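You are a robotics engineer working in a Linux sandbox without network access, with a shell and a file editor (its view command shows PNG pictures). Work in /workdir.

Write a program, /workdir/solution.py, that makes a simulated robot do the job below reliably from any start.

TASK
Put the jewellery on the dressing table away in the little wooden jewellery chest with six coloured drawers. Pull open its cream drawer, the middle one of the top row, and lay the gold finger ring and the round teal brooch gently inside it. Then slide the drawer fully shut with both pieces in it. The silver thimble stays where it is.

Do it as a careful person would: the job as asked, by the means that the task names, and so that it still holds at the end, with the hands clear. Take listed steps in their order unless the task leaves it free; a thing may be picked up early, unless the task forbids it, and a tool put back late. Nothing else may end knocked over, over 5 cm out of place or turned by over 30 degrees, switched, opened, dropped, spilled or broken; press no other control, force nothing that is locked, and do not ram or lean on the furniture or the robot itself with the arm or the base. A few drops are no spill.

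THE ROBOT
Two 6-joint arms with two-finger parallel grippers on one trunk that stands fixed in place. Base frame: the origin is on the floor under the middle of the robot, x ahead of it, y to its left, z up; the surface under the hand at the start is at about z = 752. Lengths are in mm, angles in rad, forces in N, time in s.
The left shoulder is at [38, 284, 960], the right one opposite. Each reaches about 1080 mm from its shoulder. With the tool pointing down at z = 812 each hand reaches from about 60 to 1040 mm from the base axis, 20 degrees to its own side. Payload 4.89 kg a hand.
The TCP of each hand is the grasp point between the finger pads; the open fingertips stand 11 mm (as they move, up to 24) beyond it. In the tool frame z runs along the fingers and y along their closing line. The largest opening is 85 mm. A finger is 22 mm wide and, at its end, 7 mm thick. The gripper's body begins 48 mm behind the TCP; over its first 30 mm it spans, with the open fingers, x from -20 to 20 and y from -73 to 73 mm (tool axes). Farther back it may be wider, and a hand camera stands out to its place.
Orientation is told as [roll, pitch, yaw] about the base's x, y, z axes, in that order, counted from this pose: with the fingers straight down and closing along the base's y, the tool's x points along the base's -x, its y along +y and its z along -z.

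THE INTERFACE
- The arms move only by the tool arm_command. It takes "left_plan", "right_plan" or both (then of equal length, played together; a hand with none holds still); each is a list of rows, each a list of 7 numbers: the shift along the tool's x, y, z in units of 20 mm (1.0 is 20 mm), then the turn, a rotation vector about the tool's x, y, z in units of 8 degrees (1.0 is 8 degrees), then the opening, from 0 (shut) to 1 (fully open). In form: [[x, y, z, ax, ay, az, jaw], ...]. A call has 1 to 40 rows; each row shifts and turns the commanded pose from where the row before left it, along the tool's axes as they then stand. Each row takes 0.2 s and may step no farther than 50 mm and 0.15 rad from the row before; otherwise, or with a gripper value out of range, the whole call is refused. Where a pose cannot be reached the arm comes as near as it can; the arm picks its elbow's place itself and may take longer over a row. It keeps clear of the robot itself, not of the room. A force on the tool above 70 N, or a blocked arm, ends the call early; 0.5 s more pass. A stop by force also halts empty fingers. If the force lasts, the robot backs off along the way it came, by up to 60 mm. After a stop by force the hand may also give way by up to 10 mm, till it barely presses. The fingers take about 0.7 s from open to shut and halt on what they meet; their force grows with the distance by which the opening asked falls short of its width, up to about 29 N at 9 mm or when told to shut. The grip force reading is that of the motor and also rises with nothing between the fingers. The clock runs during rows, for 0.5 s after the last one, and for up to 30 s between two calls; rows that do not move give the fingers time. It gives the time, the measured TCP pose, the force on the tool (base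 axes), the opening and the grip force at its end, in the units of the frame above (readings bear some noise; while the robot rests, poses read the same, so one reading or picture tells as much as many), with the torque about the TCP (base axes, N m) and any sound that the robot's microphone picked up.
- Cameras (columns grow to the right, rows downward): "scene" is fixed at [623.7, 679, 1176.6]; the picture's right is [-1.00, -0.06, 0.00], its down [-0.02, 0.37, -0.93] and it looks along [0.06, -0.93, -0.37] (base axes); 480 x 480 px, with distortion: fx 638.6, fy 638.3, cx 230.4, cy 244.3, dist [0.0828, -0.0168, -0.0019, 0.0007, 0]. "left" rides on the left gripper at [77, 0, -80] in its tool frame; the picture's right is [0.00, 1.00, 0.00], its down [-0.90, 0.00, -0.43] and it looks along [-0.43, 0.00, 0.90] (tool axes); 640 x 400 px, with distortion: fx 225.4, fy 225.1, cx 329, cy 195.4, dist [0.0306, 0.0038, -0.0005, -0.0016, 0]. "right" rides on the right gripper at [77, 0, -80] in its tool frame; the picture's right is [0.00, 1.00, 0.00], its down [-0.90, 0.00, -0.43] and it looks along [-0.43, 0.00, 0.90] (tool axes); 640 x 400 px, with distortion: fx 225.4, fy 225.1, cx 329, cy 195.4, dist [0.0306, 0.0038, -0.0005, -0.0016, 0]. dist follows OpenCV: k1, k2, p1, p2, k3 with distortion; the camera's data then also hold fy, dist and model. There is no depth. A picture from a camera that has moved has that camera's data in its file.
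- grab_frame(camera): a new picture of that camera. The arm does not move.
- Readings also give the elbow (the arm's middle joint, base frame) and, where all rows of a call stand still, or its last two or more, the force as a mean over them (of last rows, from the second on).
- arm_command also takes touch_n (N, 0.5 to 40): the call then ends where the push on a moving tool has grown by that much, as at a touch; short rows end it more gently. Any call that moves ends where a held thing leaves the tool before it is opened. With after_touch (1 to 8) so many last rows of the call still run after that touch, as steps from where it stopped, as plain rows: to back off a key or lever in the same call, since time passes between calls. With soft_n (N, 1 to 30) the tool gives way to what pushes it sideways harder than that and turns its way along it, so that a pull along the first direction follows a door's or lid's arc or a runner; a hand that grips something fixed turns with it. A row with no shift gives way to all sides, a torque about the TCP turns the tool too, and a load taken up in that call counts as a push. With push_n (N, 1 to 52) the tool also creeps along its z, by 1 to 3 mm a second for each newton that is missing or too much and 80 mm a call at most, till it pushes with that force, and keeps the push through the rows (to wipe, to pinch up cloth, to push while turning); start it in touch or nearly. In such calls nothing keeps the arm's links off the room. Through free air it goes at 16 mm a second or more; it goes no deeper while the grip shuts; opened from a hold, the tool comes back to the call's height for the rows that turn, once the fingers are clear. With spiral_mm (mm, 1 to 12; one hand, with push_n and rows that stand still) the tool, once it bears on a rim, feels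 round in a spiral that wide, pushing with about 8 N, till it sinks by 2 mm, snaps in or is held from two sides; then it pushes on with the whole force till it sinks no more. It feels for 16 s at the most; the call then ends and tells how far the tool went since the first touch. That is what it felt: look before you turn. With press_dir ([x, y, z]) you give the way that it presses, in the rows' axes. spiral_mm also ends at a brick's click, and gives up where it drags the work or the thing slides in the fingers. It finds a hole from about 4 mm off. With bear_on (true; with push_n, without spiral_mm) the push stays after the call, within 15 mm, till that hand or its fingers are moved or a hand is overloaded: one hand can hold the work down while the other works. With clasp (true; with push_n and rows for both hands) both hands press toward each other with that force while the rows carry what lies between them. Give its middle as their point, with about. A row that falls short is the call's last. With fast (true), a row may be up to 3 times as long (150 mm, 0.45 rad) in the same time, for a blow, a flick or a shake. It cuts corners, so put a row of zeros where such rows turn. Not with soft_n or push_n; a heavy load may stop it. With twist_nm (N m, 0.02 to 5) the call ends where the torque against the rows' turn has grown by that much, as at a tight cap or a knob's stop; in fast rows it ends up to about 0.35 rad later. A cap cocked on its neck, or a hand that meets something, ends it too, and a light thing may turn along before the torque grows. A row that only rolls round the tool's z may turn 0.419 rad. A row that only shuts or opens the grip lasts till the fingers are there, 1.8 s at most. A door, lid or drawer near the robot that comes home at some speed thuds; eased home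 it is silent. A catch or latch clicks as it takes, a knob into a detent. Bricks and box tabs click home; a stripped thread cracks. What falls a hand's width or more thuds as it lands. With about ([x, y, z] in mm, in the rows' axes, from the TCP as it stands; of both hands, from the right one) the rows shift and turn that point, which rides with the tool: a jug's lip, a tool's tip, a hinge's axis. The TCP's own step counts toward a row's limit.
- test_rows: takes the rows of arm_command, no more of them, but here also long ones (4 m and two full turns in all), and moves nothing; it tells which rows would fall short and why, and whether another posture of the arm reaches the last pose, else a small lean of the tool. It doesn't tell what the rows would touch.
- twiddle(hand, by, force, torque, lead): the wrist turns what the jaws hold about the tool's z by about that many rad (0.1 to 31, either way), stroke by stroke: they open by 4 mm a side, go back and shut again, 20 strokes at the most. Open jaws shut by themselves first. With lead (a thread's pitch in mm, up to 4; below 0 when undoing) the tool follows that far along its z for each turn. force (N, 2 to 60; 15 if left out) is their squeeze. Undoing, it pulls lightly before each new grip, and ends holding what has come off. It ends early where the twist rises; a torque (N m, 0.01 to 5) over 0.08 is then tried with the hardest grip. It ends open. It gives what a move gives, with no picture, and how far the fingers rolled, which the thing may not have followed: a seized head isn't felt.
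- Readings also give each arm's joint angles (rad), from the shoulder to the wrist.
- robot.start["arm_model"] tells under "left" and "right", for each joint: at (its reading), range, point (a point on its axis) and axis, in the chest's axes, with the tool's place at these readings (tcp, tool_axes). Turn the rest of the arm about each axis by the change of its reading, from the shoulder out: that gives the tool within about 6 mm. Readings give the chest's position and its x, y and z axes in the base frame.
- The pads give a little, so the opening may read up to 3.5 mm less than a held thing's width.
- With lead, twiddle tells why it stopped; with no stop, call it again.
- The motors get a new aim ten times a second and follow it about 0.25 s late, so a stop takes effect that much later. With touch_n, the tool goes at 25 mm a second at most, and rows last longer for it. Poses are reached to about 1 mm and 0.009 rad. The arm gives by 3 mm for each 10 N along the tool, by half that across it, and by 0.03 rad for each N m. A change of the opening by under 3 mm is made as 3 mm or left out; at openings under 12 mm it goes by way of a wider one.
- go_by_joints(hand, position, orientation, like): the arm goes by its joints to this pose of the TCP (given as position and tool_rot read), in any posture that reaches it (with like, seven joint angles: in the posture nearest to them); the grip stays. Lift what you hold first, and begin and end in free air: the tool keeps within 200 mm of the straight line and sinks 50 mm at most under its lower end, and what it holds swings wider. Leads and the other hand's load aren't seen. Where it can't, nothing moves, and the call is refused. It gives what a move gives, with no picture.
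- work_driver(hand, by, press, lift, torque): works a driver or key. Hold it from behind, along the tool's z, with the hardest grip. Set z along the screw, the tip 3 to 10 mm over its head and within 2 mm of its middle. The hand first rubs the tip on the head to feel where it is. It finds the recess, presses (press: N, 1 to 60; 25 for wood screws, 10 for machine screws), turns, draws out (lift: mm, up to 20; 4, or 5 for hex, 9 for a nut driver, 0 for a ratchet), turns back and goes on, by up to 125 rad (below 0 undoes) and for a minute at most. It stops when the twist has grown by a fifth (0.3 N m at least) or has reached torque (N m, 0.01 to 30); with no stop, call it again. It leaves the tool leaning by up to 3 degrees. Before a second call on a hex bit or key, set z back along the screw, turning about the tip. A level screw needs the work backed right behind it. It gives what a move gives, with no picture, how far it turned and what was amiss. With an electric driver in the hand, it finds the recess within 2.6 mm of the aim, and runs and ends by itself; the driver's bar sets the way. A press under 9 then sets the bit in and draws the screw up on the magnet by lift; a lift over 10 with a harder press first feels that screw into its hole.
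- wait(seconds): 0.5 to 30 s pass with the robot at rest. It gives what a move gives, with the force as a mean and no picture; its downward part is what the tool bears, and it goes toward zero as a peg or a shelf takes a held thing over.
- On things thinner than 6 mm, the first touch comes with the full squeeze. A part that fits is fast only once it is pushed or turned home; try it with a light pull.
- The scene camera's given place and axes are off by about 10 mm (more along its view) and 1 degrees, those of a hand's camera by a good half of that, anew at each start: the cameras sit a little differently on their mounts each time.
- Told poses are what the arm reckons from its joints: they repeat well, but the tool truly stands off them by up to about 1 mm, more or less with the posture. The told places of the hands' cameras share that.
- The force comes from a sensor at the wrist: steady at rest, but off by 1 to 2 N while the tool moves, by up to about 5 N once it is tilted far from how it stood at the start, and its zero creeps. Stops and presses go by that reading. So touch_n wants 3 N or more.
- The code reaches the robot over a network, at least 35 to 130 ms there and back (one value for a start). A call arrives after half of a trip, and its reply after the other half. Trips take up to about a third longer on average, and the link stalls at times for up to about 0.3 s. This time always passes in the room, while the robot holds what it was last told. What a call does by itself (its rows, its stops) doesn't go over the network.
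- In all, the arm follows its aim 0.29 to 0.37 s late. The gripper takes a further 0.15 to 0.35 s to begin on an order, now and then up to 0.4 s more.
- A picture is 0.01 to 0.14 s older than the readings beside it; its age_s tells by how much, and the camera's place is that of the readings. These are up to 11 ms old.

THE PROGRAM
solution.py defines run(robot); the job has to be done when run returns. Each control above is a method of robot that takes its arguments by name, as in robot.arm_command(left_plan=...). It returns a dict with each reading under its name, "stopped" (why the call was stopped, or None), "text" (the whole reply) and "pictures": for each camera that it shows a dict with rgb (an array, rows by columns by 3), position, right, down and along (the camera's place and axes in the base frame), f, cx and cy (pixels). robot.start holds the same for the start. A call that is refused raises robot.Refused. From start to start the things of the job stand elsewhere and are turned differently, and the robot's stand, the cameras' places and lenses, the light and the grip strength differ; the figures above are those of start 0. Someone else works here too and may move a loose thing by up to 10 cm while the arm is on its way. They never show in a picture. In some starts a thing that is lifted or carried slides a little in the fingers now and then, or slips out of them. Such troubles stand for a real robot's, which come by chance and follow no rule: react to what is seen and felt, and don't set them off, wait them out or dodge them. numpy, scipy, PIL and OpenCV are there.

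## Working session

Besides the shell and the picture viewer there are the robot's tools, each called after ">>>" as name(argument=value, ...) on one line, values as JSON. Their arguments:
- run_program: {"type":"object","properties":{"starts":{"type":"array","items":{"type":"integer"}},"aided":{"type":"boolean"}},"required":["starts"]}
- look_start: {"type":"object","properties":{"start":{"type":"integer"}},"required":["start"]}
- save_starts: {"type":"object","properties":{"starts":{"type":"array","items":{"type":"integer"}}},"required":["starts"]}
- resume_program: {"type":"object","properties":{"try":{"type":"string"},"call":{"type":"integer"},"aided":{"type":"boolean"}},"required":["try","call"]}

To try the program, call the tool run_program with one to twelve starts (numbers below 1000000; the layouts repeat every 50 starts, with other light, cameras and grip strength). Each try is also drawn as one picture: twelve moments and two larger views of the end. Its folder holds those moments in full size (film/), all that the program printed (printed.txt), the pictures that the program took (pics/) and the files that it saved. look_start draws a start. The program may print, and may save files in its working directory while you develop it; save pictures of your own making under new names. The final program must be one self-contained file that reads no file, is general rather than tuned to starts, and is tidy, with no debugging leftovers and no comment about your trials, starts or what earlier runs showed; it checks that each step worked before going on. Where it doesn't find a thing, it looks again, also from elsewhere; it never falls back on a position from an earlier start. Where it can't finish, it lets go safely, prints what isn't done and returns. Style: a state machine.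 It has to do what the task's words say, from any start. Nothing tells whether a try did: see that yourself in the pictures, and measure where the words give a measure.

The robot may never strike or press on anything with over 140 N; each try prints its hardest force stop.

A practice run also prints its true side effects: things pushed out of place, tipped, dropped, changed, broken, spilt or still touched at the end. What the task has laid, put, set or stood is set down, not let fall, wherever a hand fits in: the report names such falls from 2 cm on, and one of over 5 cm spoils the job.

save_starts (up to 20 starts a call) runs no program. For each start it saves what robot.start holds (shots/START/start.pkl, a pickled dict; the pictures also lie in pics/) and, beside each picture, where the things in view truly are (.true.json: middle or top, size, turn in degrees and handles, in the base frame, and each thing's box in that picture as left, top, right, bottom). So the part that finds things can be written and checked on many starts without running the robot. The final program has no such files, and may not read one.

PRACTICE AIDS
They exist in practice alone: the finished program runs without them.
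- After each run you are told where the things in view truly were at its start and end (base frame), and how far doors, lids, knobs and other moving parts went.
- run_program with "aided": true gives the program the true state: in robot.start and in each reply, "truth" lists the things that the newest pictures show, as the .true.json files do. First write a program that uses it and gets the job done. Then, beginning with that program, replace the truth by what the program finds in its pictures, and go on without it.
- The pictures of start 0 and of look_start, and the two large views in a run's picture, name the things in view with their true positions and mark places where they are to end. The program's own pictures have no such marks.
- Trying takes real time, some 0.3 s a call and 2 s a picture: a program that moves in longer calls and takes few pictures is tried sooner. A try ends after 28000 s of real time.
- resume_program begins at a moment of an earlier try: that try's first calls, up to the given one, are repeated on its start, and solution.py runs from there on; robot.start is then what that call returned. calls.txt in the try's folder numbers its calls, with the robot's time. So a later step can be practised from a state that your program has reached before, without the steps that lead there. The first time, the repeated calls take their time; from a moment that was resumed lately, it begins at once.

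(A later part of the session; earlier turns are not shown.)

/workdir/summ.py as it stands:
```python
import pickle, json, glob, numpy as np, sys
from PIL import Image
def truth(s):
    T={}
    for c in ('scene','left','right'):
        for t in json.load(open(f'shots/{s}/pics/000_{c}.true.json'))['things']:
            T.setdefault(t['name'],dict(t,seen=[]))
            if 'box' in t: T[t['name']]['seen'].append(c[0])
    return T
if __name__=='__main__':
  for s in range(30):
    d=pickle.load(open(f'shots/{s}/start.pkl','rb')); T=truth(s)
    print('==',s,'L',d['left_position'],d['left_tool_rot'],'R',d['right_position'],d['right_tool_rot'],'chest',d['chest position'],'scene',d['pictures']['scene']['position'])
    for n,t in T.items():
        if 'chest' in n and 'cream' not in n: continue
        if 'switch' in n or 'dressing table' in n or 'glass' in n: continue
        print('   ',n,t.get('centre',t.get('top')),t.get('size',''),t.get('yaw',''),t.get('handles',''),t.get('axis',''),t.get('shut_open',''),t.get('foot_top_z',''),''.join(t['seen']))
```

View /workdir/m.png

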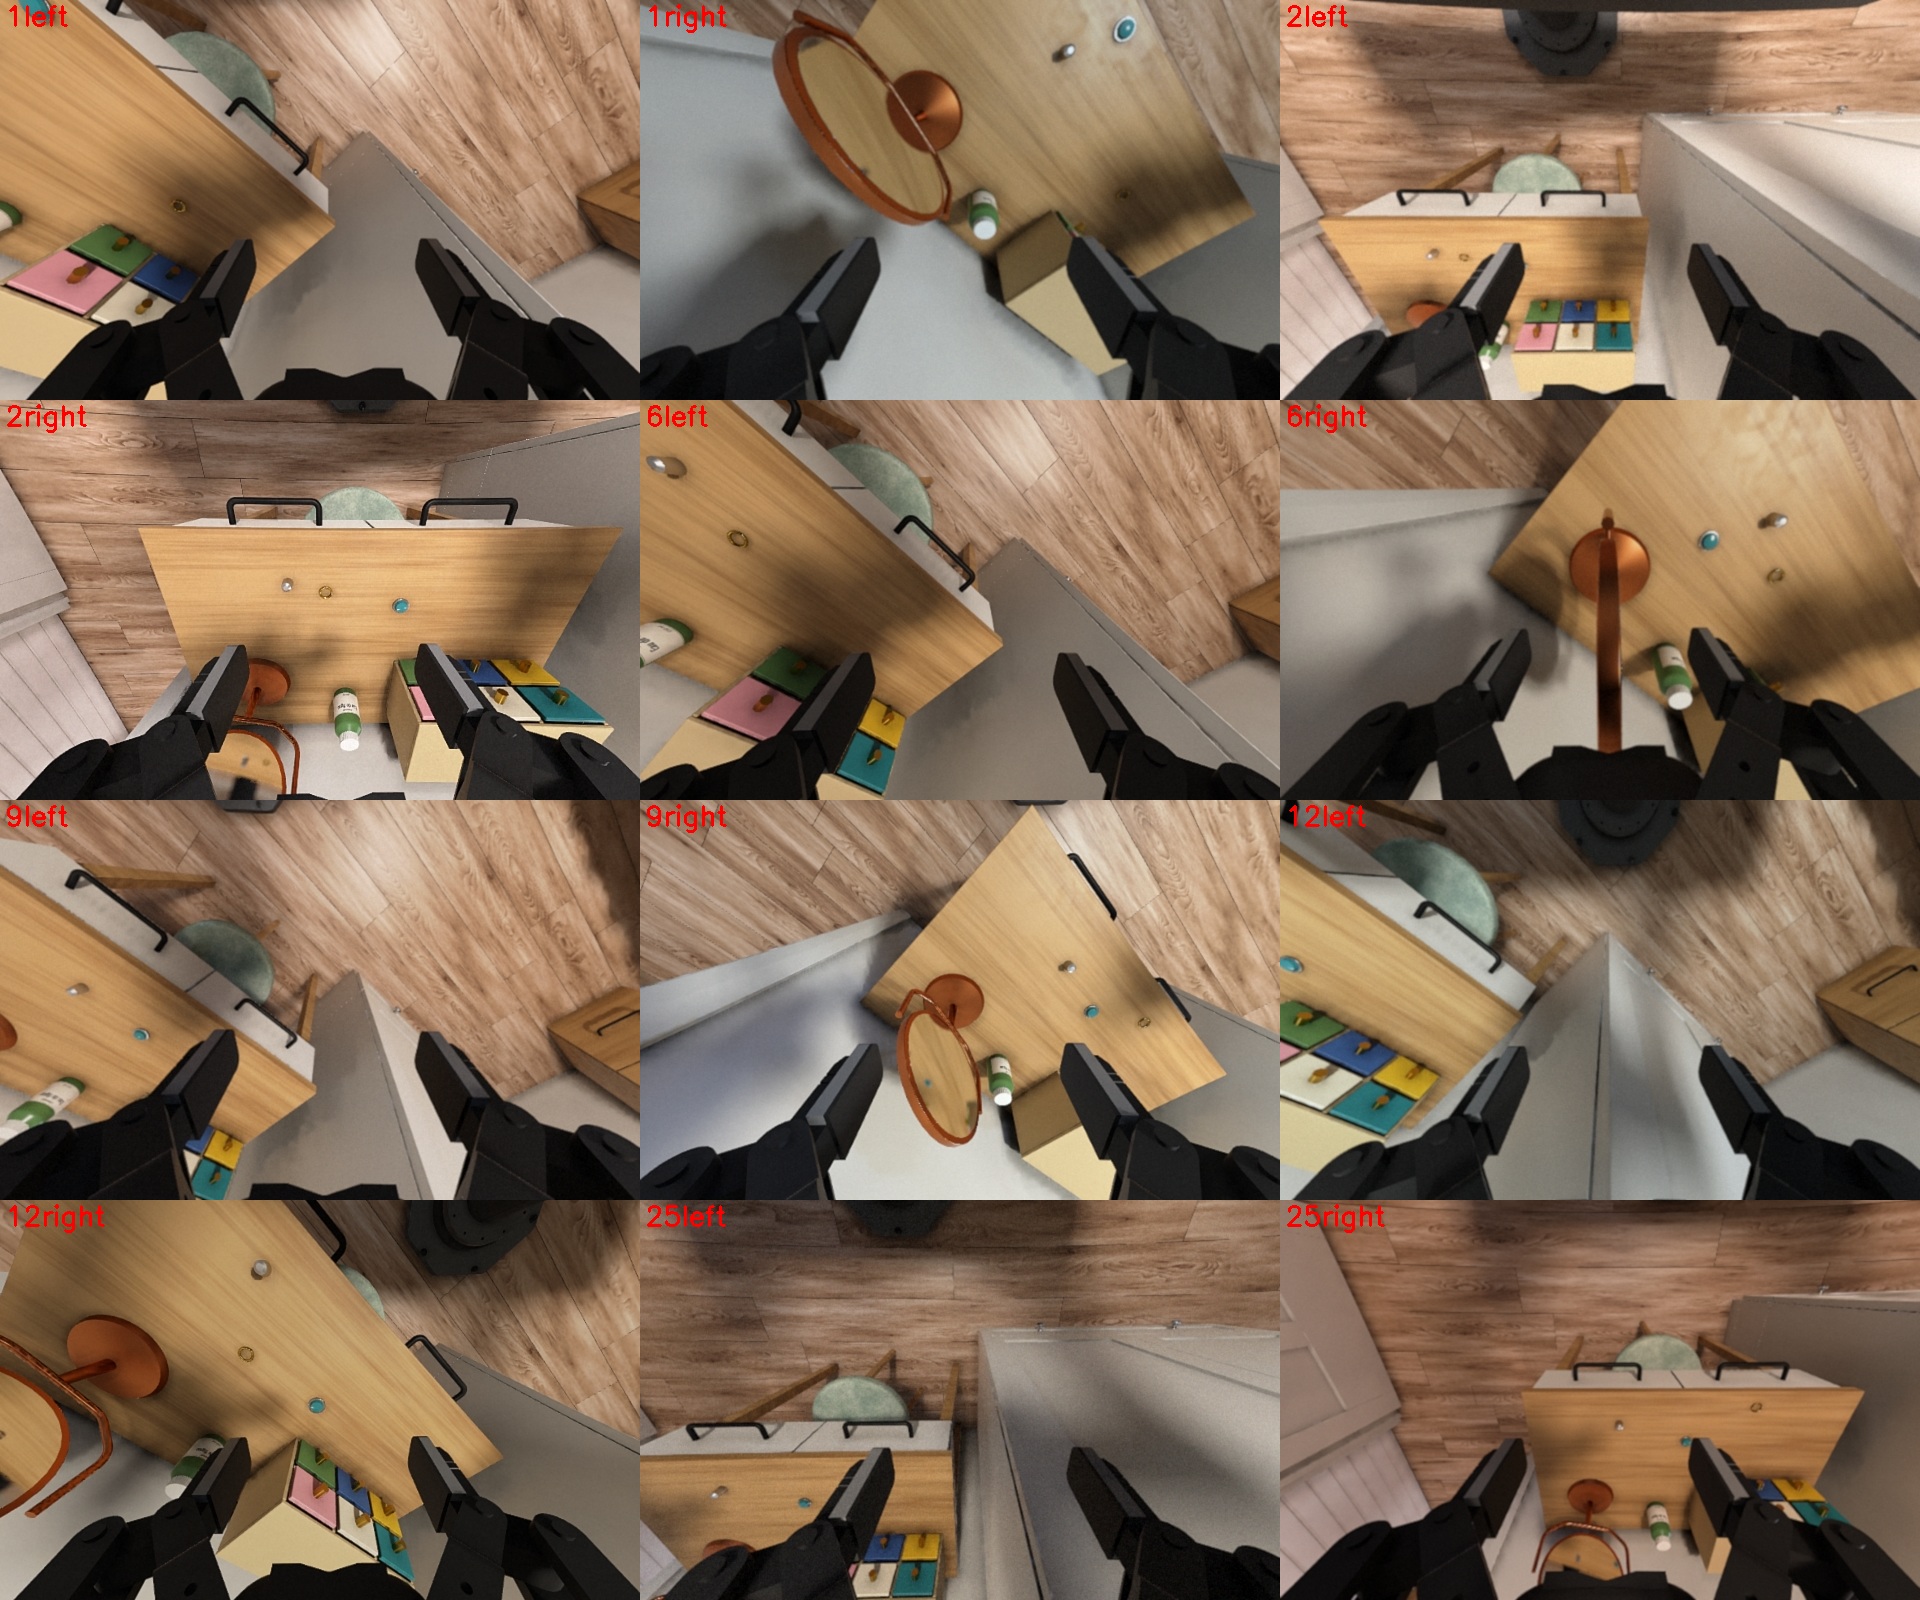

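View /workdir/m2.png

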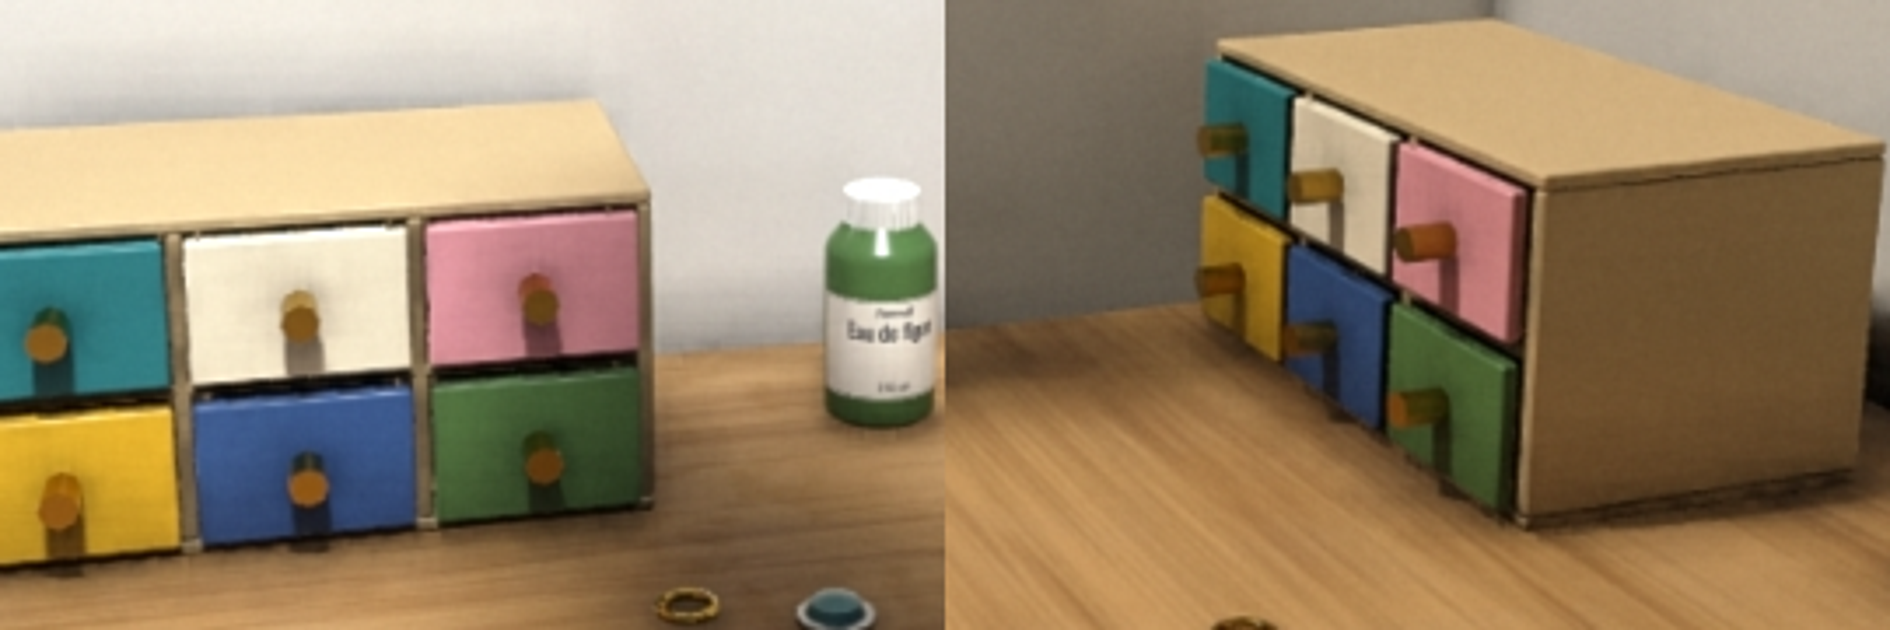

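```bash
cd /workdir; python3 - <<'E'
from summ import *
np.set_printoptions(precision=0,suppress=True)
for s in range(30):
    d=pickle.load(open(f'shots/{s}/start.pkl','rb')); T=truth(s)
    c=T['trinket chest cream drawer']; k=np.array(c['handles'][0]); u=np.array(c['axis']); u/=np.linalg.norm(u)
    a=-u; b=np.array([-a[1],a[0],0])
    f=lambda n:(np.array([(np.array(T[n]['centre'])-k)@a,(np.array(T[n]['centre'])-k)@b]) if n in T else None)
    print(s,int(round(np.degrees(np.arctan2(a[1],a[0])))),k[:2],'dL %d dR %d'%(np.hypot(k[0]-60,k[1]-420),np.hypot(k[0]-60,k[1]+420)),'ring',f('finger ring'),'br',f('brooch'),'th',f('thimble'),'bot',f('perfume bottle'),'mir',f('table mirror'),'ward',f('right wardrobe door'),'sw',f('bedroom light switch'), 'ch',f('trinket chest'))
names=set()
for s in range(30): names|=set(truth(s))
print(names)
for s in range(30):
    d=pickle.load(open(f'shots/{s}/start.pkl','rb'))['pictures']
    if s<6: print([(round(d[c]['f']),d[c]['cx'],d[c]['cy'],d[c]['dist'].tolist(),d[c]['model']) for c in ('left','right')])
E
pip list 2>/dev/null | head -40
```

```text
0 -45 [851.  25.] dL 884 dR 907 ring [-146.  -28.] br [ -68. -219.] th [-141. -320.] bot [ 124. -220.] mir [  84. -390.] ward None sw [ 202. -440.] ch None
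1 -45 [810.  19.] dL 850 dR 869 ring [-89. -64.] br [-209. -286.] th [-141. -320.] bot [  99. -236.] mir [  59. -407.] ward None sw [ 177. -457.] ch [89.  0.]
2 0 [746. 120.] dL 748 dR 873 ring [-125. -260.] br [-100. -134.] th [-141. -320.] bot [ 112. -220.] mir [  72. -391.] ward [-369.  490.] sw None ch [89.  0.]
3 0 [720. 170.] dL 705 dR 885 ring [ -83. -325.] br [-145. -189.] th [-141. -320.] bot [ 138. -220.] mir [  98. -391.] ward None sw None ch [89.  0.]
4 0 [822. 170.] dL 801 dR 963 ring [ -74. -235.] br [ -84. -323.] th [-141. -320.] bot None mir None ward [-345.  490.] sw None ch None
5 -45 [881.  20.] dL 913 dR 931 ring [ -73. -159.] br [-209. -323.] th [-141. -320.] bot [  99. -238.] mir [  59. -407.] ward None sw [ 177. -457.] ch None
6 -45 [889.  98.] dL 889 dR 977 ring [-107. -244.] br [ -69. -356.] th [-141. -320.] bot [  98. -248.] mir [  57. -424.] ward None sw [ 177. -468.] ch [89.  0.]
7 -45 [774.  33.] dL 812 dR 845 ring [-43. -35.] br [ -45. -235.] th [-141. -320.] bot [ 134. -221.] mir [  94. -391.] ward None sw [ 212. -441.] ch [89.  0.]
8 0 [709. 194.] dL 687 dR 893 ring [-189. -302.] br [-219. -357.] th [-141. -320.] bot [  99. -244.] mir [  59. -415.] ward None sw None ch None
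9 -45 [957.  25.] dL 980 dR 1001 ring [-177. -113.] br [-119. -209.] th [-141. -320.] bot [  99. -245.] mir [  59. -415.] ward None sw [ 177. -464.] ch None
10 0 [722. 170.] dL 707 dR 886 ring [-182. -238.] br [-162.  -20.] th [-141. -320.] bot [ 136. -220.] mir [  96. -391.] ward None sw None ch [89.  0.]
11 -45 [940.   8.] dL 971 dR 978 ring [-101. -216.] br [-209. -279.] th [-141. -320.] bot [  99. -221.] mir [  59. -391.] ward None sw [ 177. -441.] ch None
12 -45 [ 564. -465.] dL 1018 dR 506 ring [ -39. -274.] br [ -49. -146.] th [-141. -320.] bot [ 131. -220.] mir [  91. -390.] ward [-351.  491.] sw None ch [89.  0.]
13 0 [681. 170.] dL 669 dR 856 ring [ -54. -136.] br [-190.  -22.] th [-141. -320.] bot [ 127. -220.] mir [  87. -391.] ward [-354.  490.] sw None ch [89.  0.]
14 -45 [882. -49.] dL 946 dR 901 ring [-91. -90.] br [-123.  -41.] th [-141. -320.] bot [  99. -239.] mir [  60. -409.] ward None sw [ 177. -459.] ch [89.  0.]
15 0 [859. 191.] dL 831 dR 1005 ring [-199. -355.] br [-106. -152.] th [-141. -320.] bot None mir [  59. -412.] ward [-382.  469.] sw None ch None
16 0 [709. 190.] dL 688 dR 890 ring [-177.  -97.] br [-124. -178.] th [-141. -320.] bot [  99. -240.] mir [  59. -411.] ward None sw None ch None
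17 -45 [852.  25.] dL 885 dR 908 ring [ -60. -268.] br [-126. -269.] th [-141. -320.] bot [ 123. -221.] mir [  83. -390.] ward None sw None ch [89.  0.]
18 -45 [954.  22.] dL 978 dR 997 ring [-185. -251.] br [ -80. -245.] th [-141. -320.] bot [  99. -240.] mir [  59. -411.] ward None sw None ch None
19 0 [759. 149.] dL 749 dR 901 ring [-103. -239.] br [-191. -258.] th [-141. -320.] bot [  99. -249.] mir [  59. -420.] ward None sw None ch None
20 -45 [846.  30.] dL 877 dR 905 ring [ -35. -243.] br [ -74. -156.] th [-141. -320.] bot [ 131. -220.] mir [  91. -390.] ward None sw [ 209. -440.] ch [89.  0.]
21 0 [875. 170.] dL 852 dR 1006 ring [-215. -114.] br [ -93. -311.] th [-141. -320.] bot None mir [  43. -391.] ward [-398.  490.] sw None ch None
22 -45 [849.  28.] dL 881 dR 907 ring [-149. -285.] br [ -58. -157.] th [-141. -320.] bot [ 128. -220.] mir [  88. -390.] ward [-354.  490.] sw [ 205. -440.] ch [89.  0.]
23 0 [773. 120.] dL 773 dR 894 ring [-109. -173.] br [ -86. -284.] th [-141. -320.] bot [ 135. -220.] mir [  95. -391.] ward [-346.  490.] sw None ch None
24 0 [873. 120.] dL 866 dR 975 ring [-173. -184.] br [-118. -220.] th [-141. -320.] bot None mir None ward [-346.  490.] sw None ch None
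25 0 [939.  70.] dL 946 dR 1006 ring [-181.  -37.] br [ -94. -169.] th [-141. -320.] bot None mir None ward [-362.  490.] sw None ch None
26 -45 [884.  23.] dL 914 dR 935 ring [ -66. -128.] br [ -85. -177.] th [-141. -320.] bot [  99. -242.] mir [  59. -412.] ward None sw [ 177. -462.] ch None
27 -45 [921.  27.] dL 946 dR 970 ring [ -45. -219.] br [-184. -233.] th [-141. -320.] bot [ 126. -221.] mir [  86. -391.] ward None sw None ch None
28 0 [826. 170.] dL 805 dR 966 ring [ -87. -327.] br [-132. -196.] th [-141. -320.] bot [ 132. -220.] mir [  92. -391.] ward [-349.  490.] sw None ch None
29 0 [832. 170.] dL 811 dR 971 ring [ -74. -191.] br [ -97. -288.] th [-141. -320.] bot None mir [  86. -391.] ward [-355.  490.] sw None ch None
{'trinket chest green drawer', 'table mirror glass', 'trinket chest pink drawer', 'trinket chest teal drawer', 'trinket chest yellow drawer', 'dressing table left drawer', 'right wardrobe door', 'trinket chest cream drawer', 'perfume bottle', 'brooch', 'thimble', 'trinket chest', 'finger ring', 'dressing table right drawer', 'trinket chest cream drawer floor', 'trinket chest blue drawer', 'table mirror', 'bedroom light switch'}
[(225, 329.0, 195.4, [0.0306, 0.0038, -0.0005, -0.0016, 0.0], 'radial'), (225, 329.0, 195.4, [0.0306, 0.0038, -0.0005, -0.0016, 0.0], 'radial')]
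[(225, 329.0, 195.4, [0.0306, 0.0038, -0.0005, -0.0016, 0.0], 'radial'), (225, 329.0, 195.4, [0.0306, 0.0038, -0.0005, -0.0016, 0.0], 'radial')]
[(225, 329.0, 195.4, [0.0306, 0.0038, -0.0005, -0.0016, 0.0], 'radial'), (225, 329.0, 195.4, [0.0306, 0.0038, -0.0005, -0.0016, 0.0], 'radial')]
[(225, 329.0, 195.4, [0.0306, 0.0038, -0.0005, -0.0016, 0.0], 'radial'), (225, 329.0, 195.4, [0.0306, 0.0038, -0.0005, -0.0016, 0.0], 'radial')]
[(225, 329.0, 195.4, [0.0306, 0.0038, -0.0005, -0.0016, 0.0], 'radial'), (225, 329.0, 195.4, [0.0306, 0.0038, -0.0005, -0.0016, 0.0], 'radial')]
[(225, 329.0, 195.4, [0.0306, 0.0038, -0.0005, -0.0016, 0.0], 'radial'), (225, 329.0, 195.4, [0.0306, 0.0038, -0.0005, -0.0016, 0.0], 'radial')]
```

```bash
cd /workdir; cat > solution.py <<'E'
import numpy as np, pickle
from scipy.spatial.transform import Rotation as Rot
R0=np.diag([-1.,1,-1])
def rz(a): return Rot.from_rotvec([0,0,a]).as_matrix()
def ry(a): return Rot.from_rotvec([0,a,0]).as_matrix()
class Bot:
    def __init__(s,robot):
        s.r=robot; s.last=robot.start; s.jaw={'left':1.,'right':1.}; s.log=[]
    def pose(s,h):
        return np.array(s.last[h+'_position'],float), Rot.from_euler('xyz',s.last[h+'_tool_rot']).as_matrix()@R0
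    def rows(s,h,p,R,step=40,turn=0.13,jaw=None):
        p0,Ra=s.pose(h); rv=Rot.from_matrix(Ra.T@R).as_rotvec()
        n=int(max(1,np.ceil(np.linalg.norm(p-p0)/step),np.ceil(np.linalg.norm(rv)/turn)))
        out=[]; Rc=Ra
        for i in range(n):
            out.append([*(Rc.T@(p-p0)/n/20),*(rv/n/np.radians(8)),s.jaw[h]])
            Rc=Rc@Rot.from_rotvec(rv/n).as_matrix()
        return [[float(x) for x in r] for r in out]
    def cmd(s,h,rows,tag='',**k):
        s.last=s.r.arm_command(**{h+'_plan':rows},**k); L=s.last
        print(tag,'t',L['clock'],L[h+'_position'],L[h+'_tool_rot'],'F',L[h+'_ft_force'],'w',L[h+'_grip_width'],L[h+'_gripper_force'],L['stopped'],list(L.get('pictures',{})))
        return L
    def move(s,h,p,R,step=40,tag='',**k): return s.cmd(h,s.rows(h,np.array(p,float),R,step),tag,**k)
    def grip(s,h,w):
        s.jaw[h]=w/85; return s.cmd(h,[[0,0,0,0,0,0,s.jaw[h]]],'grip %s'%w)
    def snap(s,c,tag):
        L=s.r.grab_frame(camera=c); s.log.append((tag,c,L)); return L
def run(robot):
    B=Bot(robot); T={t['name']:t for t in robot.start['truth']}
    c=T['trinket chest cream drawer']; k=np.array(c['handles'][0]); a=-np.array(c['axis']); a/=np.linalg.norm(a)
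    yaw=np.arctan2(a[1],a[0]); b=np.array([-a[1],a[0],0]); z=np.array([0,0,1.])
    h='right' if abs(yaw)<0.1 else 'left'; o='left' if h=='right' else 'right'
    P=lambda A,Bb,Z:np.array([k[0],k[1],0])+a*A+b*Bb+z*Z
    O=lambda t,y=0:rz(yaw+np.radians(y))@ry(-np.radians(t))@R0
    p,R=B.pose(o); B.move(o,[p[0],p[1],1090],R); B.move(o,[270,190 if o=='left' else -250,1090],R,tag='park')
    p,R=B.pose(h); B.move(h,[p[0],p[1],1070],R)
    B.move(h,P(-130,-150,1000),O(0),tag='survey'); B.snap(h,'survey')
    print(B.last['text'])
    B.move(h,P(-110,0,920),O(20),tag='look'); B.snap(h,'look')
    B.grip(h,0); B.snap(h,'w0'); B.snap('scene','w0'); B.grip(h,40); B.snap(h,'w40'); B.snap('scene','w40')
    B.move(h,P(-50,0,880),O(40),tag='pre'); B.snap(h,'pre')
    B.move(h,P(-18,0,858),O(40),step=10,touch_n=5,tag='at'); B.snap(h,'at'); B.snap('scene','at')
    B.grip(h,0); B.snap(h,'held')
    p,R=B.pose(h)
    B.move(h,p-a*40,R,step=8,soft_n=5,tag='pull')
    B.move(h,p-a*90,R,step=8,soft_n=5,tag='pull')
    B.move(h,p-a*106,R,step=4,touch_n=8,tag='pull')
    print(B.last['text'])
    B.snap(h,'pulled')
    B.grip(h,40); p,R=B.pose(h); B.move(h,p-a*20+z*30,R); B.grip(h,85); B.snap(h,'off'); B.snap('scene','open')
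    B.move(h,P(-60,0,940),O(0),tag='above'); B.snap(h,'above')
    B.move(h,P(10,0,930),O(0),tag='above2'); B.snap(h,'above2')
    B.move(h,P(-40,-60,930),O(0,60),tag='side'); B.snap(h,'side'); B.snap('scene','open')
    print(B.last['text']); print(B.last.get('truth'))
    pickle.dump(B.log,open('log.pkl','wb'))
E
```

```text
(no output)
```

>>> run_program(starts=[23,1], aided=true)

```text
start 23: the program ran to its end; ended at 33 s after 36 calls; force stops 0; side effects: none; picture: runs/003_start23/film.png
truly, at the start (base frame, mm): trinket chest cream drawer middle [834.0, 120.0, 839.0], slid to 0.0 (shut 0.0, open 100.0); finger ring middle [664.0, -53.0, 754.0], turned 151.0 degrees; trinket chest cream drawer floor top [842.0, 120.0, 824.0], turned -90.0 degrees; brooch middle [687.0, -164.0, 757.0], turned 139.0 degrees; thimble middle [632.0, -200.0, 762.0], turned -90.0 degrees; table mirror glass middle [868.0, -270.0, 932.0], turned to 0.0 degrees (shut 0.0, open 60.0); dressing table right drawer middle [723.0, -225.0, 650.0], slid to 0.0 (shut 0.0, open 289.0); trinket chest pink drawer middle [834.0, 35.0, 839.0], slid to 0.0 (shut 0.0, open 100.0); right wardrobe door middle [427.0, 610.0, 1140.0], turned to 0.0 degrees (shut 0.0, open 108.0); table mirror middle [868.0, -271.0, 842.0], turned -105.0 degrees; perfume bottle middle [908.0, -100.0, 802.0], turned -90.0 degrees; trinket chest teal drawer middle [834.0, 205.0, 839.0], slid to 0.0 (shut 0.0, open 100.0); trinket chest green drawer middle [834.0, 35.0, 777.0], slid to 0.0 (shut 0.0, open 100.0)
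truly, at the end (base frame, mm): trinket chest cream drawer middle [729.0, 120.0, 839.0], slid to 100.0 (shut 0.0, open 100.0); finger ring middle [664.0, -53.0, 754.0], turned 151.0 degrees; trinket chest cream drawer floor top [737.0, 120.0, 824.0], turned -90.0 degrees; brooch middle [687.0, -164.0, 757.0], turned 139.0 degrees; trinket chest pink drawer middle [829.0, 35.0, 839.0], slid to 0.0 (shut 0.0, open 100.0); trinket chest green drawer middle [829.0, 35.0, 777.0], slid to 0.0 (shut 0.0, open 100.0); trinket chest middle [857.0, 120.0, 817.0], turned -90.0 degrees; trinket chest blue drawer middle [829.0, 120.0, 777.0], slid to 0.0 (shut 0.0, open 100.0); trinket chest teal drawer middle [829.0, 204.0, 839.0], slid to 0.0 (shut 0.0, open 100.0); trinket chest yellow drawer middle [829.0, 204.0, 777.0], slid to 0.0 (shut 0.0, open 100.0); perfume bottle middle [908.0, -100.0, 802.0], turned -90.0 degrees; dressing table left drawer middle [723.0, 105.0, 650.0], slid to 0.0 (shut 0.0, open 289.0); thimble middle [632.0, -200.0, 762.0], turned -90.0 degrees; table mirror middle [868.0, -271.0, 842.0], turned -105.0 degrees; dressing table right drawer middle [723.0, -225.0, 650.0], slid to 0.0 (shut 0.0, open 289.0)
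truly, parts that move: trinket chest cream drawer slides from 0 (shut) to 100 (open) mm: 0 at the start, 0 to 100 on the way, 100 at the end; table mirror glass turns from 0 (shut) to 60 (open) degrees: 0 at the start, 0 to 0 on the way, 0 at the end; dressing table right drawer slides from 0 (shut) to 289 (open) mm: 0 at the start, 0 to 0 on the way, 0 at the end; trinket chest pink drawer slides from 0 (shut) to 100 (open) mm: 0 at the start, 0 to 0 on the way, 0 at the end; right wardrobe door turns from 0 (shut) to 108 (open) degrees: 0 at the start, 0 to 0 on the way, 0 at the end; trinket chest teal drawer slides from 0 (shut) to 100 (open) mm: 0 at the start, 0 to 0 on the way, 0 at the end; trinket chest green drawer slides from 0 (shut) to 100 (open) mm: 0 at the start, 0 to 0 on the way, 0 at the end; trinket chest blue drawer slides from 0 (shut) to 100 (open) mm: 0 at the start, 0 to 0 on the way, 0 at the end
'trinket chest cream drawer', 'centre': [729.0, 120.0, 839.0], 'handles': [[668.0, 120.0, 848.0]], 'moves': 'slides', 'axis': [-1.0, 0.0, 0.0], 'now': 100.0, 'shut_open': [0.0, 100.0]}, {'name': 'finger ring', 'centre': [664.0, -53.0, 754.0], 'size': [23.0, 20.0, 4.0], 'yaw': 151.0, 'tilt': 0, 'foot_top_z': [752.0, 756.0]}, {'name': 'trinket chest cream drawer floor', 'top': [737.0, 120.0, 824.0], 'size': [60.0, 80.0], 'yaw': -90.0}, {'name': 'brooch', 'centre': [687.0, -164.0, 757.0], 'size': [28.0, 28.0, 10.0], 'yaw': 139.0, 'tilt': 0, 'foot_top_z': [752.0, 762.0]}, {'name': 'trinket chest pink drawer', 'centre': [829.0, 35.0, 839.0], 'handles': [[768.0, 35.0, 848.0]], 'moves': 'slides', 'axis': [-1.0, 0.0, 0.0], 'now': 0.0, 'shut_open': [0.0, 100.0]}, {'name': 'trinket chest green drawer', 'centre': [829.0, 35.0, 777.0], 'handles': [[768.0, 35.0, 786.0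]], 'moves': 'slides', 'axis': [-1.0, 0.0, 0.0], 'now': 0.0, 'shut_open': [0.0, 100.0]}, {'name': 'trinket chest', 'centre': [857.0, 120.0, 817.0], 'size': [260.0, 140.0, 130.0], 'yaw': -90.0, 'tilt': 0, 'foot_top_z': [752.0, 882.0]}, {'name': 'trinket chest blue drawer', 'centre': [829.0, 120.0, 777.0], 'handles': [[768.0, 120.0, 786.0]], 'moves': 'slides', 'axis': [-1.0, 0.0, 0.0], 'now': 0.0, 'shut_open': [0.0, 100.0]}, {'name': 'trinket chest teal drawer', 'centre': [829.0, 204.0, 839.0], 'handles': [[768.0, 204.0, 848.0]], 'moves': 'slides', 'axis': [-1.0, 0.0, 0.0], 'now': 0.0, 'shut_open': [0.0, 100.0]}, {'name': 'trinket chest yellow drawer', 'centre': [829.0, 204.0, 777.0], 'handles': [[768.0, 204.0, 786.0]], 'moves': 'slides', 'axis': [-1.0, 0.0, 0.0], 'now': 0.0, 'shut_open': [0.0, 100.0]}, {'name': 'perfume bottle', 'centre': [908.0, -100.0, 802.0], 'size': [48.0, 48.0, 100.0], 'yaw': -90.0, 'tilt': 0, 'foot_top_z': [752.0, 852.0]}, {'name': 'dressing table left drawer', 'centre': [723.0, 105.0, 650.0], 'handles': [[540.0, 105.0, 675.0]], 'moves': 'slides', 'axis': [-1.0, 0.0, 0.0], 'now': 0.0, 'shut_open': [0.0, 289.0]}, {'name': 'thimble', 'centre': [632.0, -200.0, 762.0], 'size': [18.0, 18.0, 21.0], 'yaw': -90.0, 'tilt': 0, 'foot_top_z': [752.0, 773.0]}, {'name': 'table mirror', 'centre': [868.0, -271.0, 842.0], 'size': [189.0, 120.0, 180.0], 'yaw': -105.0, 'tilt': 0, 'foot_top_z': [752.0, 932.0]}, {'name': 'dressing table right drawer', 'centre': [723.0, -225.0, 650.0], 'handles': [[540.0, -225.0, 675.0]], 'moves': 'slides', 'axis': [-1.0, 0.0, 0.0], 'now': 0.0, 'shut_open': [0.0, 289.0]}]

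start 1: the program ran to its end; ended at 37 s after 36 calls; force stops 0; side effects: none; picture: runs/003_start1/film.png
truly, at the start (base frame, mm): trinket chest cream drawer middle [853.0, -24.0, 839.0], slid to 0.0 (shut 0.0, open 100.0); finger ring middle [702.0, 37.0, 754.0], turned 71.0 degrees; trinket chest cream drawer floor top [858.0, -30.0, 824.0], turned -135.0 degrees; brooch middle [460.0, -35.0, 757.0], turned 170.0 degrees; table mirror glass middle [564.0, -310.0, 932.0], turned to 0.0 degrees (shut 0.0, open 60.0); bedroom light switch middle [612.0, -429.0, 1120.0], turned to 10.0 degrees (shut 0.0, open 10.0); perfume bottle middle [713.0, -218.0, 802.0], turned -135.0 degrees; table mirror middle [564.0, -310.0, 842.0], turned -150.0 degrees; trinket chest pink drawer middle [793.0, -84.0, 839.0], slid to 0.0 (shut 0.0, open 100.0); thimble middle [484.0, -107.0, 762.0], turned -135.0 degrees; trinket chest green drawer middle [793.0, -84.0, 777.0], slid to 0.0 (shut 0.0, open 100.0); trinket chest middle [873.0, -44.0, 817.0], turned -135.0 degrees; trinket chest teal drawer middle [912.0, 36.0, 839.0], slid to 0.0 (shut 0.0, open 100.0); dressing table right drawer middle [493.0, -175.0, 650.0], slid to 0.0 (shut 0.0, open 289.0); dressing table left drawer middle [727.0, 58.0, 650.0], slid to 0.0 (shut 0.0, open 289.0); trinket chest blue drawer middle [853.0, -24.0, 777.0], slid to 0.0 (shut 0.0, open 100.0)
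truly, at the end (base frame, mm): trinket chest cream drawer middle [779.0, 50.0, 839.0], slid to 100.0 (shut 0.0, open 100.0); finger ring middle [702.0, 37.0, 754.0], turned 71.0 degrees; trinket chest cream drawer floor top [784.0, 44.0, 824.0], turned -135.0 degrees; brooch middle [460.0, -35.0, 757.0], turned 170.0 degrees; trinket chest pink drawer middle [790.0, -81.0, 839.0], slid to 0.0 (shut 0.0, open 100.0); trinket chest green drawer middle [790.0, -81.0, 777.0], slid to 0.0 (shut 0.0, open 100.0); trinket chest middle [869.0, -41.0, 817.0], turned -135.0 degrees; trinket chest blue drawer middle [849.0, -21.0, 777.0], slid to 0.0 (shut 0.0, open 100.0); trinket chest teal drawer middle [909.0, 39.0, 839.0], slid to 0.0 (shut 0.0, open 100.0); trinket chest yellow drawer middle [909.0, 39.0, 777.0], slid to 0.0 (shut 0.0, open 100.0); perfume bottle middle [713.0, -218.0, 802.0], turned -135.0 degrees; dressing table left drawer middle [727.0, 58.0, 650.0], slid to 0.0 (shut 0.0, open 289.0); thimble middle [484.0, -107.0, 762.0], turned -135.0 degrees; table mirror glass middle [564.0, -310.0, 932.0], turned to 0.0 degrees (shut 0.0, open 60.0); bedroom light switch middle [612.0, -429.0, 1120.0], turned to 10.0 degrees (shut 0.0, open 10.0); table mirror middle [564.0, -310.0, 842.0], turned -150.0 degrees
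truly, parts that move: trinket chest cream drawer slides from 0 (shut) to 100 (open) mm: 0 at the start, 0 to 100 on the way, 100 at the end; table mirror glass turns from 0 (shut) to 60 (open) degrees: 0 at the start, 0 to 0 on the way, 0 at the end; bedroom light switch turns from 0 (shut) to 10 (open) degrees: 10 at the start, 10 to 10 on the way, 10 at the end; trinket chest pink drawer slides from 0 (shut) to 100 (open) mm: 0 at the start, 0 to 0 on the way, 0 at the end; trinket chest green drawer slides from 0 (shut) to 100 (open) mm: 0 at the start, 0 to 0 on the way, 0 at the end; trinket chest teal drawer slides from 0 (shut) to 100 (open) mm: 0 at the start, 0 to 0 on the way, 0 at the end; dressing table right drawer slides from 0 (shut) to 289 (open) mm: 0 at the start, 0 to 0 on the way, 0 at the end; dressing table left drawer slides from 0 (shut) to 289 (open) mm: 0 at the start, 0 to 0 on the way, 0 at the end
0.0, 4.0], 'yaw': 71.0, 'tilt': 0, 'foot_top_z': [752.0, 756.0]}, {'name': 'trinket chest cream drawer floor', 'top': [784.0, 44.0, 824.0], 'size': [60.0, 80.0], 'yaw': -135.0}, {'name': 'brooch', 'centre': [460.0, -35.0, 757.0], 'size': [28.0, 28.0, 10.0], 'yaw': 170.0, 'tilt': 0, 'foot_top_z': [752.0, 762.0]}, {'name': 'trinket chest pink drawer', 'centre': [790.0, -81.0, 839.0], 'handles': [[747.0, -38.0, 848.0]], 'moves': 'slides', 'axis': [-0.71, 0.71, 0.0], 'now': 0.0, 'shut_open': [0.0, 100.0]}, {'name': 'trinket chest green drawer', 'centre': [790.0, -81.0, 777.0], 'handles': [[747.0, -38.0, 786.0]], 'moves': 'slides', 'axis': [-0.71, 0.71, 0.0], 'now': 0.0, 'shut_open': [0.0, 100.0]}, {'name': 'trinket chest', 'centre': [869.0, -41.0, 817.0], 'size': [260.0, 140.0, 130.0], 'yaw': -135.0, 'tilt': 0, 'foot_top_z': [752.0, 882.0]}, {'name':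 'trinket chest blue drawer', 'centre': [849.0, -21.0, 777.0], 'handles': [[806.0, 22.0, 786.0]], 'moves': 'slides', 'axis': [-0.71, 0.71, 0.0], 'now': 0.0, 'shut_open': [0.0, 100.0]}, {'name': 'trinket chest teal drawer', 'centre': [909.0, 39.0, 839.0], 'handles': [[866.0, 82.0, 848.0]], 'moves': 'slides', 'axis': [-0.71, 0.71, 0.0], 'now': 0.0, 'shut_open': [0.0, 100.0]}, {'name': 'trinket chest yellow drawer', 'centre': [909.0, 39.0, 777.0], 'handles': [[866.0, 82.0, 786.0]], 'moves': 'slides', 'axis': [-0.71, 0.71, 0.0], 'now': 0.0, 'shut_open': [0.0, 100.0]}, {'name': 'perfume bottle', 'centre': [713.0, -218.0, 802.0], 'size': [48.0, 48.0, 100.0], 'yaw': -135.0, 'tilt': 0, 'foot_top_z': [752.0, 852.0]}, {'name': 'dressing table left drawer', 'centre': [727.0, 58.0, 650.0], 'handles': [[598.0, 187.0, 675.0]], 'moves': 'slides', 'axis': [-0.71, 0.71, 0.0], 'now': 0.0, 'shut_open': [0.0, 289.0]}, {'name': 'thimble', 'centre': [484.0, -107.0, 762.0], 'size': [18.0, 18.0, 21.0], 'yaw': -135.0, 'tilt': 0, 'foot_top_z': [752.0, 773.0]}, {'name': 'table mirror glass', 'centre': [564.0, -310.0, 932.0], 'handles': [[564.0, -310.0, 1007.0]], 'moves': 'turns', 'axis': [0.87, 0.5, 0.0], 'pivot': [564.0, -310.0, 932.0], 'now': 0.0, 'shut_open': [0.0, 60.0]}, {'name': 'bedroom light switch', 'centre': [612.0, -429.0, 1120.0], 'handles': [[610.0, -426.0, 1121.0]], 'moves': 'turns', 'axis': [0.71, 0.71, 0.0], 'pivot': [614.0, -430.0, 1120.0], 'now': 10.0, 'shut_open': [0.0, 10.0]}, {'name': 'table mirror', 'centre': [564.0, -310.0, 842.0], 'size': [189.0, 120.0, 180.0], 'yaw': -150.0, 'tilt': 0, 'foot_top_z': [752.0, 932.0]}]
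```

```bash
cd /workdir; ls runs runs/003_start23 runs/003_start23/pics | head -80; cut -c1-230 runs/003_start23/printed.txt | grep -v '^left_\|^chest' | head -70; grep -E '^(pull|grip|at)' runs/003_start1/printed.txt
```

```text
runs:
003_start1
003_start23

runs/003_start23:
calls.txt
film
film.png
log.pkl
pics
printed.txt
solution.py

runs/003_start23/pics:
000_left.json
000_left.png
000_right.json
000_right.png
000_scene.json
000_scene.png
006_right.json
006_right.png
008_right.json
008_right.png
010_right.json
010_right.png
011_scene.json
011_scene.png
013_right.json
013_right.png
014_scene.json
014_scene.png
016_right.json
016_right.png
018_right.json
018_right.png
019_scene.json
019_scene.png
021_right.json
021_right.png
026_right.json
026_right.png
031_right.json
031_right.png
032_scene.json
032_scene.png
034_right.json
034_right.png
036_right.json
036_right.png
039_right.json
039_right.png
040_scene.json
040_scene.png
 t 1.3 [418.7, 222.4, 1090.0] [0.0, -0.002, 0.0] F [-0.1, 0.2, -0.1] w 85.2 0.1 None []
park t 2.8 [269.4, 190.3, 1090.3] [0.0, -0.004, 0.0] F [0.1, -0.1, -0.3] w 85.2 0.0 None []
 t 3.9 [529.4, -184.1, 1070.5] [0.0, 0.0, 0.0] F [0.1, 0.0, -0.5] w 85.2 0.1 None []
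survey t 5.9 [643.1, -29.8, 998.6] [0.0, 0.002, 0.0] F [-0.1, 0.1, -0.4] w 85.2 0.1 None []
clock: 5.9
right_position: [643.1, -29.8, 998.6]
right_tool_rot: [0.0, 0.002, 0.0]
right_ft_force: [-0.1, 0.1, -0.4]
right_ft_torque: [0.01, 0.0, 0.01]
right_grip_width: 85.2
right_gripper_force: 0.1
right_joint angles: [0.398, 0.51, 0.0, 1.293, 1.801, 1.571, 0.398]
right_elbow: [248.2, -332.9, 1330.9]
right joints allow a turn about the tool's z of: [2.618, -3.316]
look t 7.7 [662.6, 120.1, 920.8] [-0.003, -0.347, -0.002] F [-1.2, -0.7, -0.9] w 85.2 0.0 None []
grip 0 t 9.8 [662.7, 120.2, 920.6] [-0.003, -0.349, -0.001] F [-0.3, -1.3, -1.1] w 0.0 20.6 None []
grip 40 t 11.5 [662.7, 120.2, 920.6] [-0.003, -0.349, -0.001] F [-0.4, -1.4, -0.9] w 39.9 0.0 None []
pre t 12.9 [723.6, 120.3, 880.7] [0.005, -0.7, -0.004] F [-1.3, -1.5, -2.1] w 39.9 0.0 None []
at t 15.3 [754.9, 119.9, 857.1] [0.004, -0.702, -0.003] F [-1.5, -1.8, -1.7] w 39.9 0.1 None []
grip 0 t 16.7 [754.9, 119.8, 857.0] [-0.007, -0.698, 0.004] F [-1.5, -2.3, -1.5] w 14.1 24.8 None []
pull t 18.5 [714.7, 119.8, 857.0] [-0.005, -0.702, 0.001] F [-0.1, -2.1, -1.6] w 14.1 24.9 None []
pull t 20.6 [665.9, 119.5, 857.2] [-0.002, -0.693, 0.005] F [-0.5, -0.3, -2.3] w 14.1 24.9 None []
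pull t 22.2 [650.2, 119.8, 857.1] [-0.005, -0.7, 0.005] F [2.9, -2.0, -1.8] w 14.1 24.8 None []
clock: 22.2
right_position: [650.2, 119.8, 857.1]
right_tool_rot: [-0.005, -0.7, 0.005]
right_ft_force: [2.9, -2.0, -1.8]
right_ft_torque: [0.19, -0.19, 0.19]
right_grip_width: 14.1
right_gripper_force: 24.8
right_joint angles: [0.7, 0.808, 0.0, 1.506, 2.887, 2.0, 0.569]
right_elbow: [291.0, -217.0, 1254.2]
right joints allow a turn about the tool's z of: [2.443, -3.491]
grip 40 t 24.2 [650.2, 119.8, 857.1] [-0.005, -0.7, 0.005] F [-1.0, -1.6, -1.8] w 39.9 0.0 None []
 t 25.1 [627.9, 119.6, 887.7] [-0.003, -0.701, 0.005] F [-1.0, -1.6, -2.3] w 39.9 0.1 None []
grip 85 t 26.6 [628.1, 119.8, 888.0] [-0.005, -0.701, 0.005] F [-1.0, -1.9, -2.4] w 85.2 0.1 None []
above t 28.6 [712.8, 120.4, 939.8] [0.004, 0.004, 0.0] F [-0.4, 0.4, -0.4] w 85.2 0.0 None []
above2 t 29.9 [782.2, 118.6, 929.1] [-0.002, -0.009, 0.0] F [-0.2, -0.1, 0.2] w 85.2 0.1 None []
side t 32.5 [734.0, 61.0, 931.7] [0.004, 0.001, 1.047] F [0.2, 0.2, -0.1] w 85.2 0.1 None []
clock: 32.5
right_position: [734.0, 61.0, 931.7]
right_tool_rot: [0.004, 0.001, 1.047]
right_ft_force: [0.2, 0.2, -0.1]
right_ft_torque: [-0.03, 0.05, 0.01]
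right_grip_width: 85.2
right_gripper_force: 0.1
right_joint angles: [0.457, 0.888, 0.0, 0.82, 1.705, 1.569, -0.592]
right_elbow: [353.2, -268.1, 1228.0]
right joints allow a turn about the tool's z of: [3.491, -2.443]
[{'name': 'trinket chest cream drawer', 'centre': [729.0, 120.0, 839.0], 'handles': [[668.0, 120.0, 848.0]], 'moves': 'slides', 'axis': [-1.0, 0.0, 0.0], 'now': 100.0, 'shut_open': [0.0, 100.0]}, {'name': 'finger ring', 'centre': 
grip 0 t 12.0 [733.1, 96.8, 919.7] [-0.003, -0.353, -0.785] F [0.1, 0.1, -0.1] w 0.0 19.5 None []
grip 40 t 13.9 [733.0, 96.8, 919.7] [-0.003, -0.353, -0.785] F [0.0, 0.3, -0.4] w 40.0 0.1 None []
at t 18.1 [797.1, 32.1, 857.9] [0.004, -0.698, -0.789] F [0.5, 1.2, -0.5] w 40.0 0.0 None []
grip 0 t 20.0 [797.2, 32.4, 857.7] [0.005, -0.698, -0.789] F [0.7, 1.5, -0.2] w 14.1 25.0 None []
pull t 21.9 [769.3, 60.3, 857.8] [0.007, -0.7, -0.791] F [1.0, 0.9, -0.4] w 14.1 25.1 None []
pull t 24.1 [733.8, 95.6, 857.9] [0.007, -0.701, -0.79] F [0.9, -0.1, 2.4] w 14.1 24.9 None []
pull t 25.9 [723.3, 106.1, 857.7] [0.003, -0.702, -0.791] F [4.9, -4.0, -0.7] w 14.1 24.3 None []
grip 40 t 28.0 [723.3, 106.0, 857.7] [0.003, -0.7, -0.79] F [1.0, 0.9, -0.8] w 40.0 0.0 None []
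grip 85 t 30.6 [708.4, 121.4, 887.5] [-0.005, -0.695, -0.782] F [0.2, 0.9, -0.9] w 85.1 0.0 None []
```

```bash
cd /workdir; cat > mont.py <<'E'
import sys,glob,cv2,numpy as np,os
from PIL import Image
def mont(files,out,cols=3,w=640,h=400):
    ims=[]
    for f in files:
        im=np.array(Image.open(f).convert('RGB')); s=min(w/im.shape[1],h/im.shape[0])
        im=cv2.resize(im,None,fx=s,fy=s,interpolation=cv2.INTER_AREA if s<1 else cv2.INTER_CUBIC)
        c=np.zeros((h,w,3),np.uint8); c[:im.shape[0],:im.shape[1]]=im[:h,:w]
        cv2.putText(c,'/'.join(f.split('/')[-3::2])[-32:],(4,16),0,0.5,(255,0,0),1); ims.append(c)
    while len(ims)%cols: ims.append(np.zeros((h,w,3),np.uint8))
    Image.fromarray(np.vstack([np.hstack(ims[i:i+cols]) for i in range(0,len(ims),cols)])).save(out)
if __name__=='__main__':
    mont(sys.argv[2:],'m.png',int(sys.argv[1]))
E
python3 mont.py 3 $(ls runs/003_start23/pics/*_right.png | tail -n +2); python3 - <<'E'
from mont import *
mont(['runs/003_start23/pics/%s_scene.png'%n for n in ('011','019','032')]+['runs/003_start1/pics/'+os.path.basename(f) for f in sorted(glob.glob('runs/003_start1/pics/*_scene.png'))[2:5]],'m2.png',3,600,600)
E
```

```text
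(no output)
```

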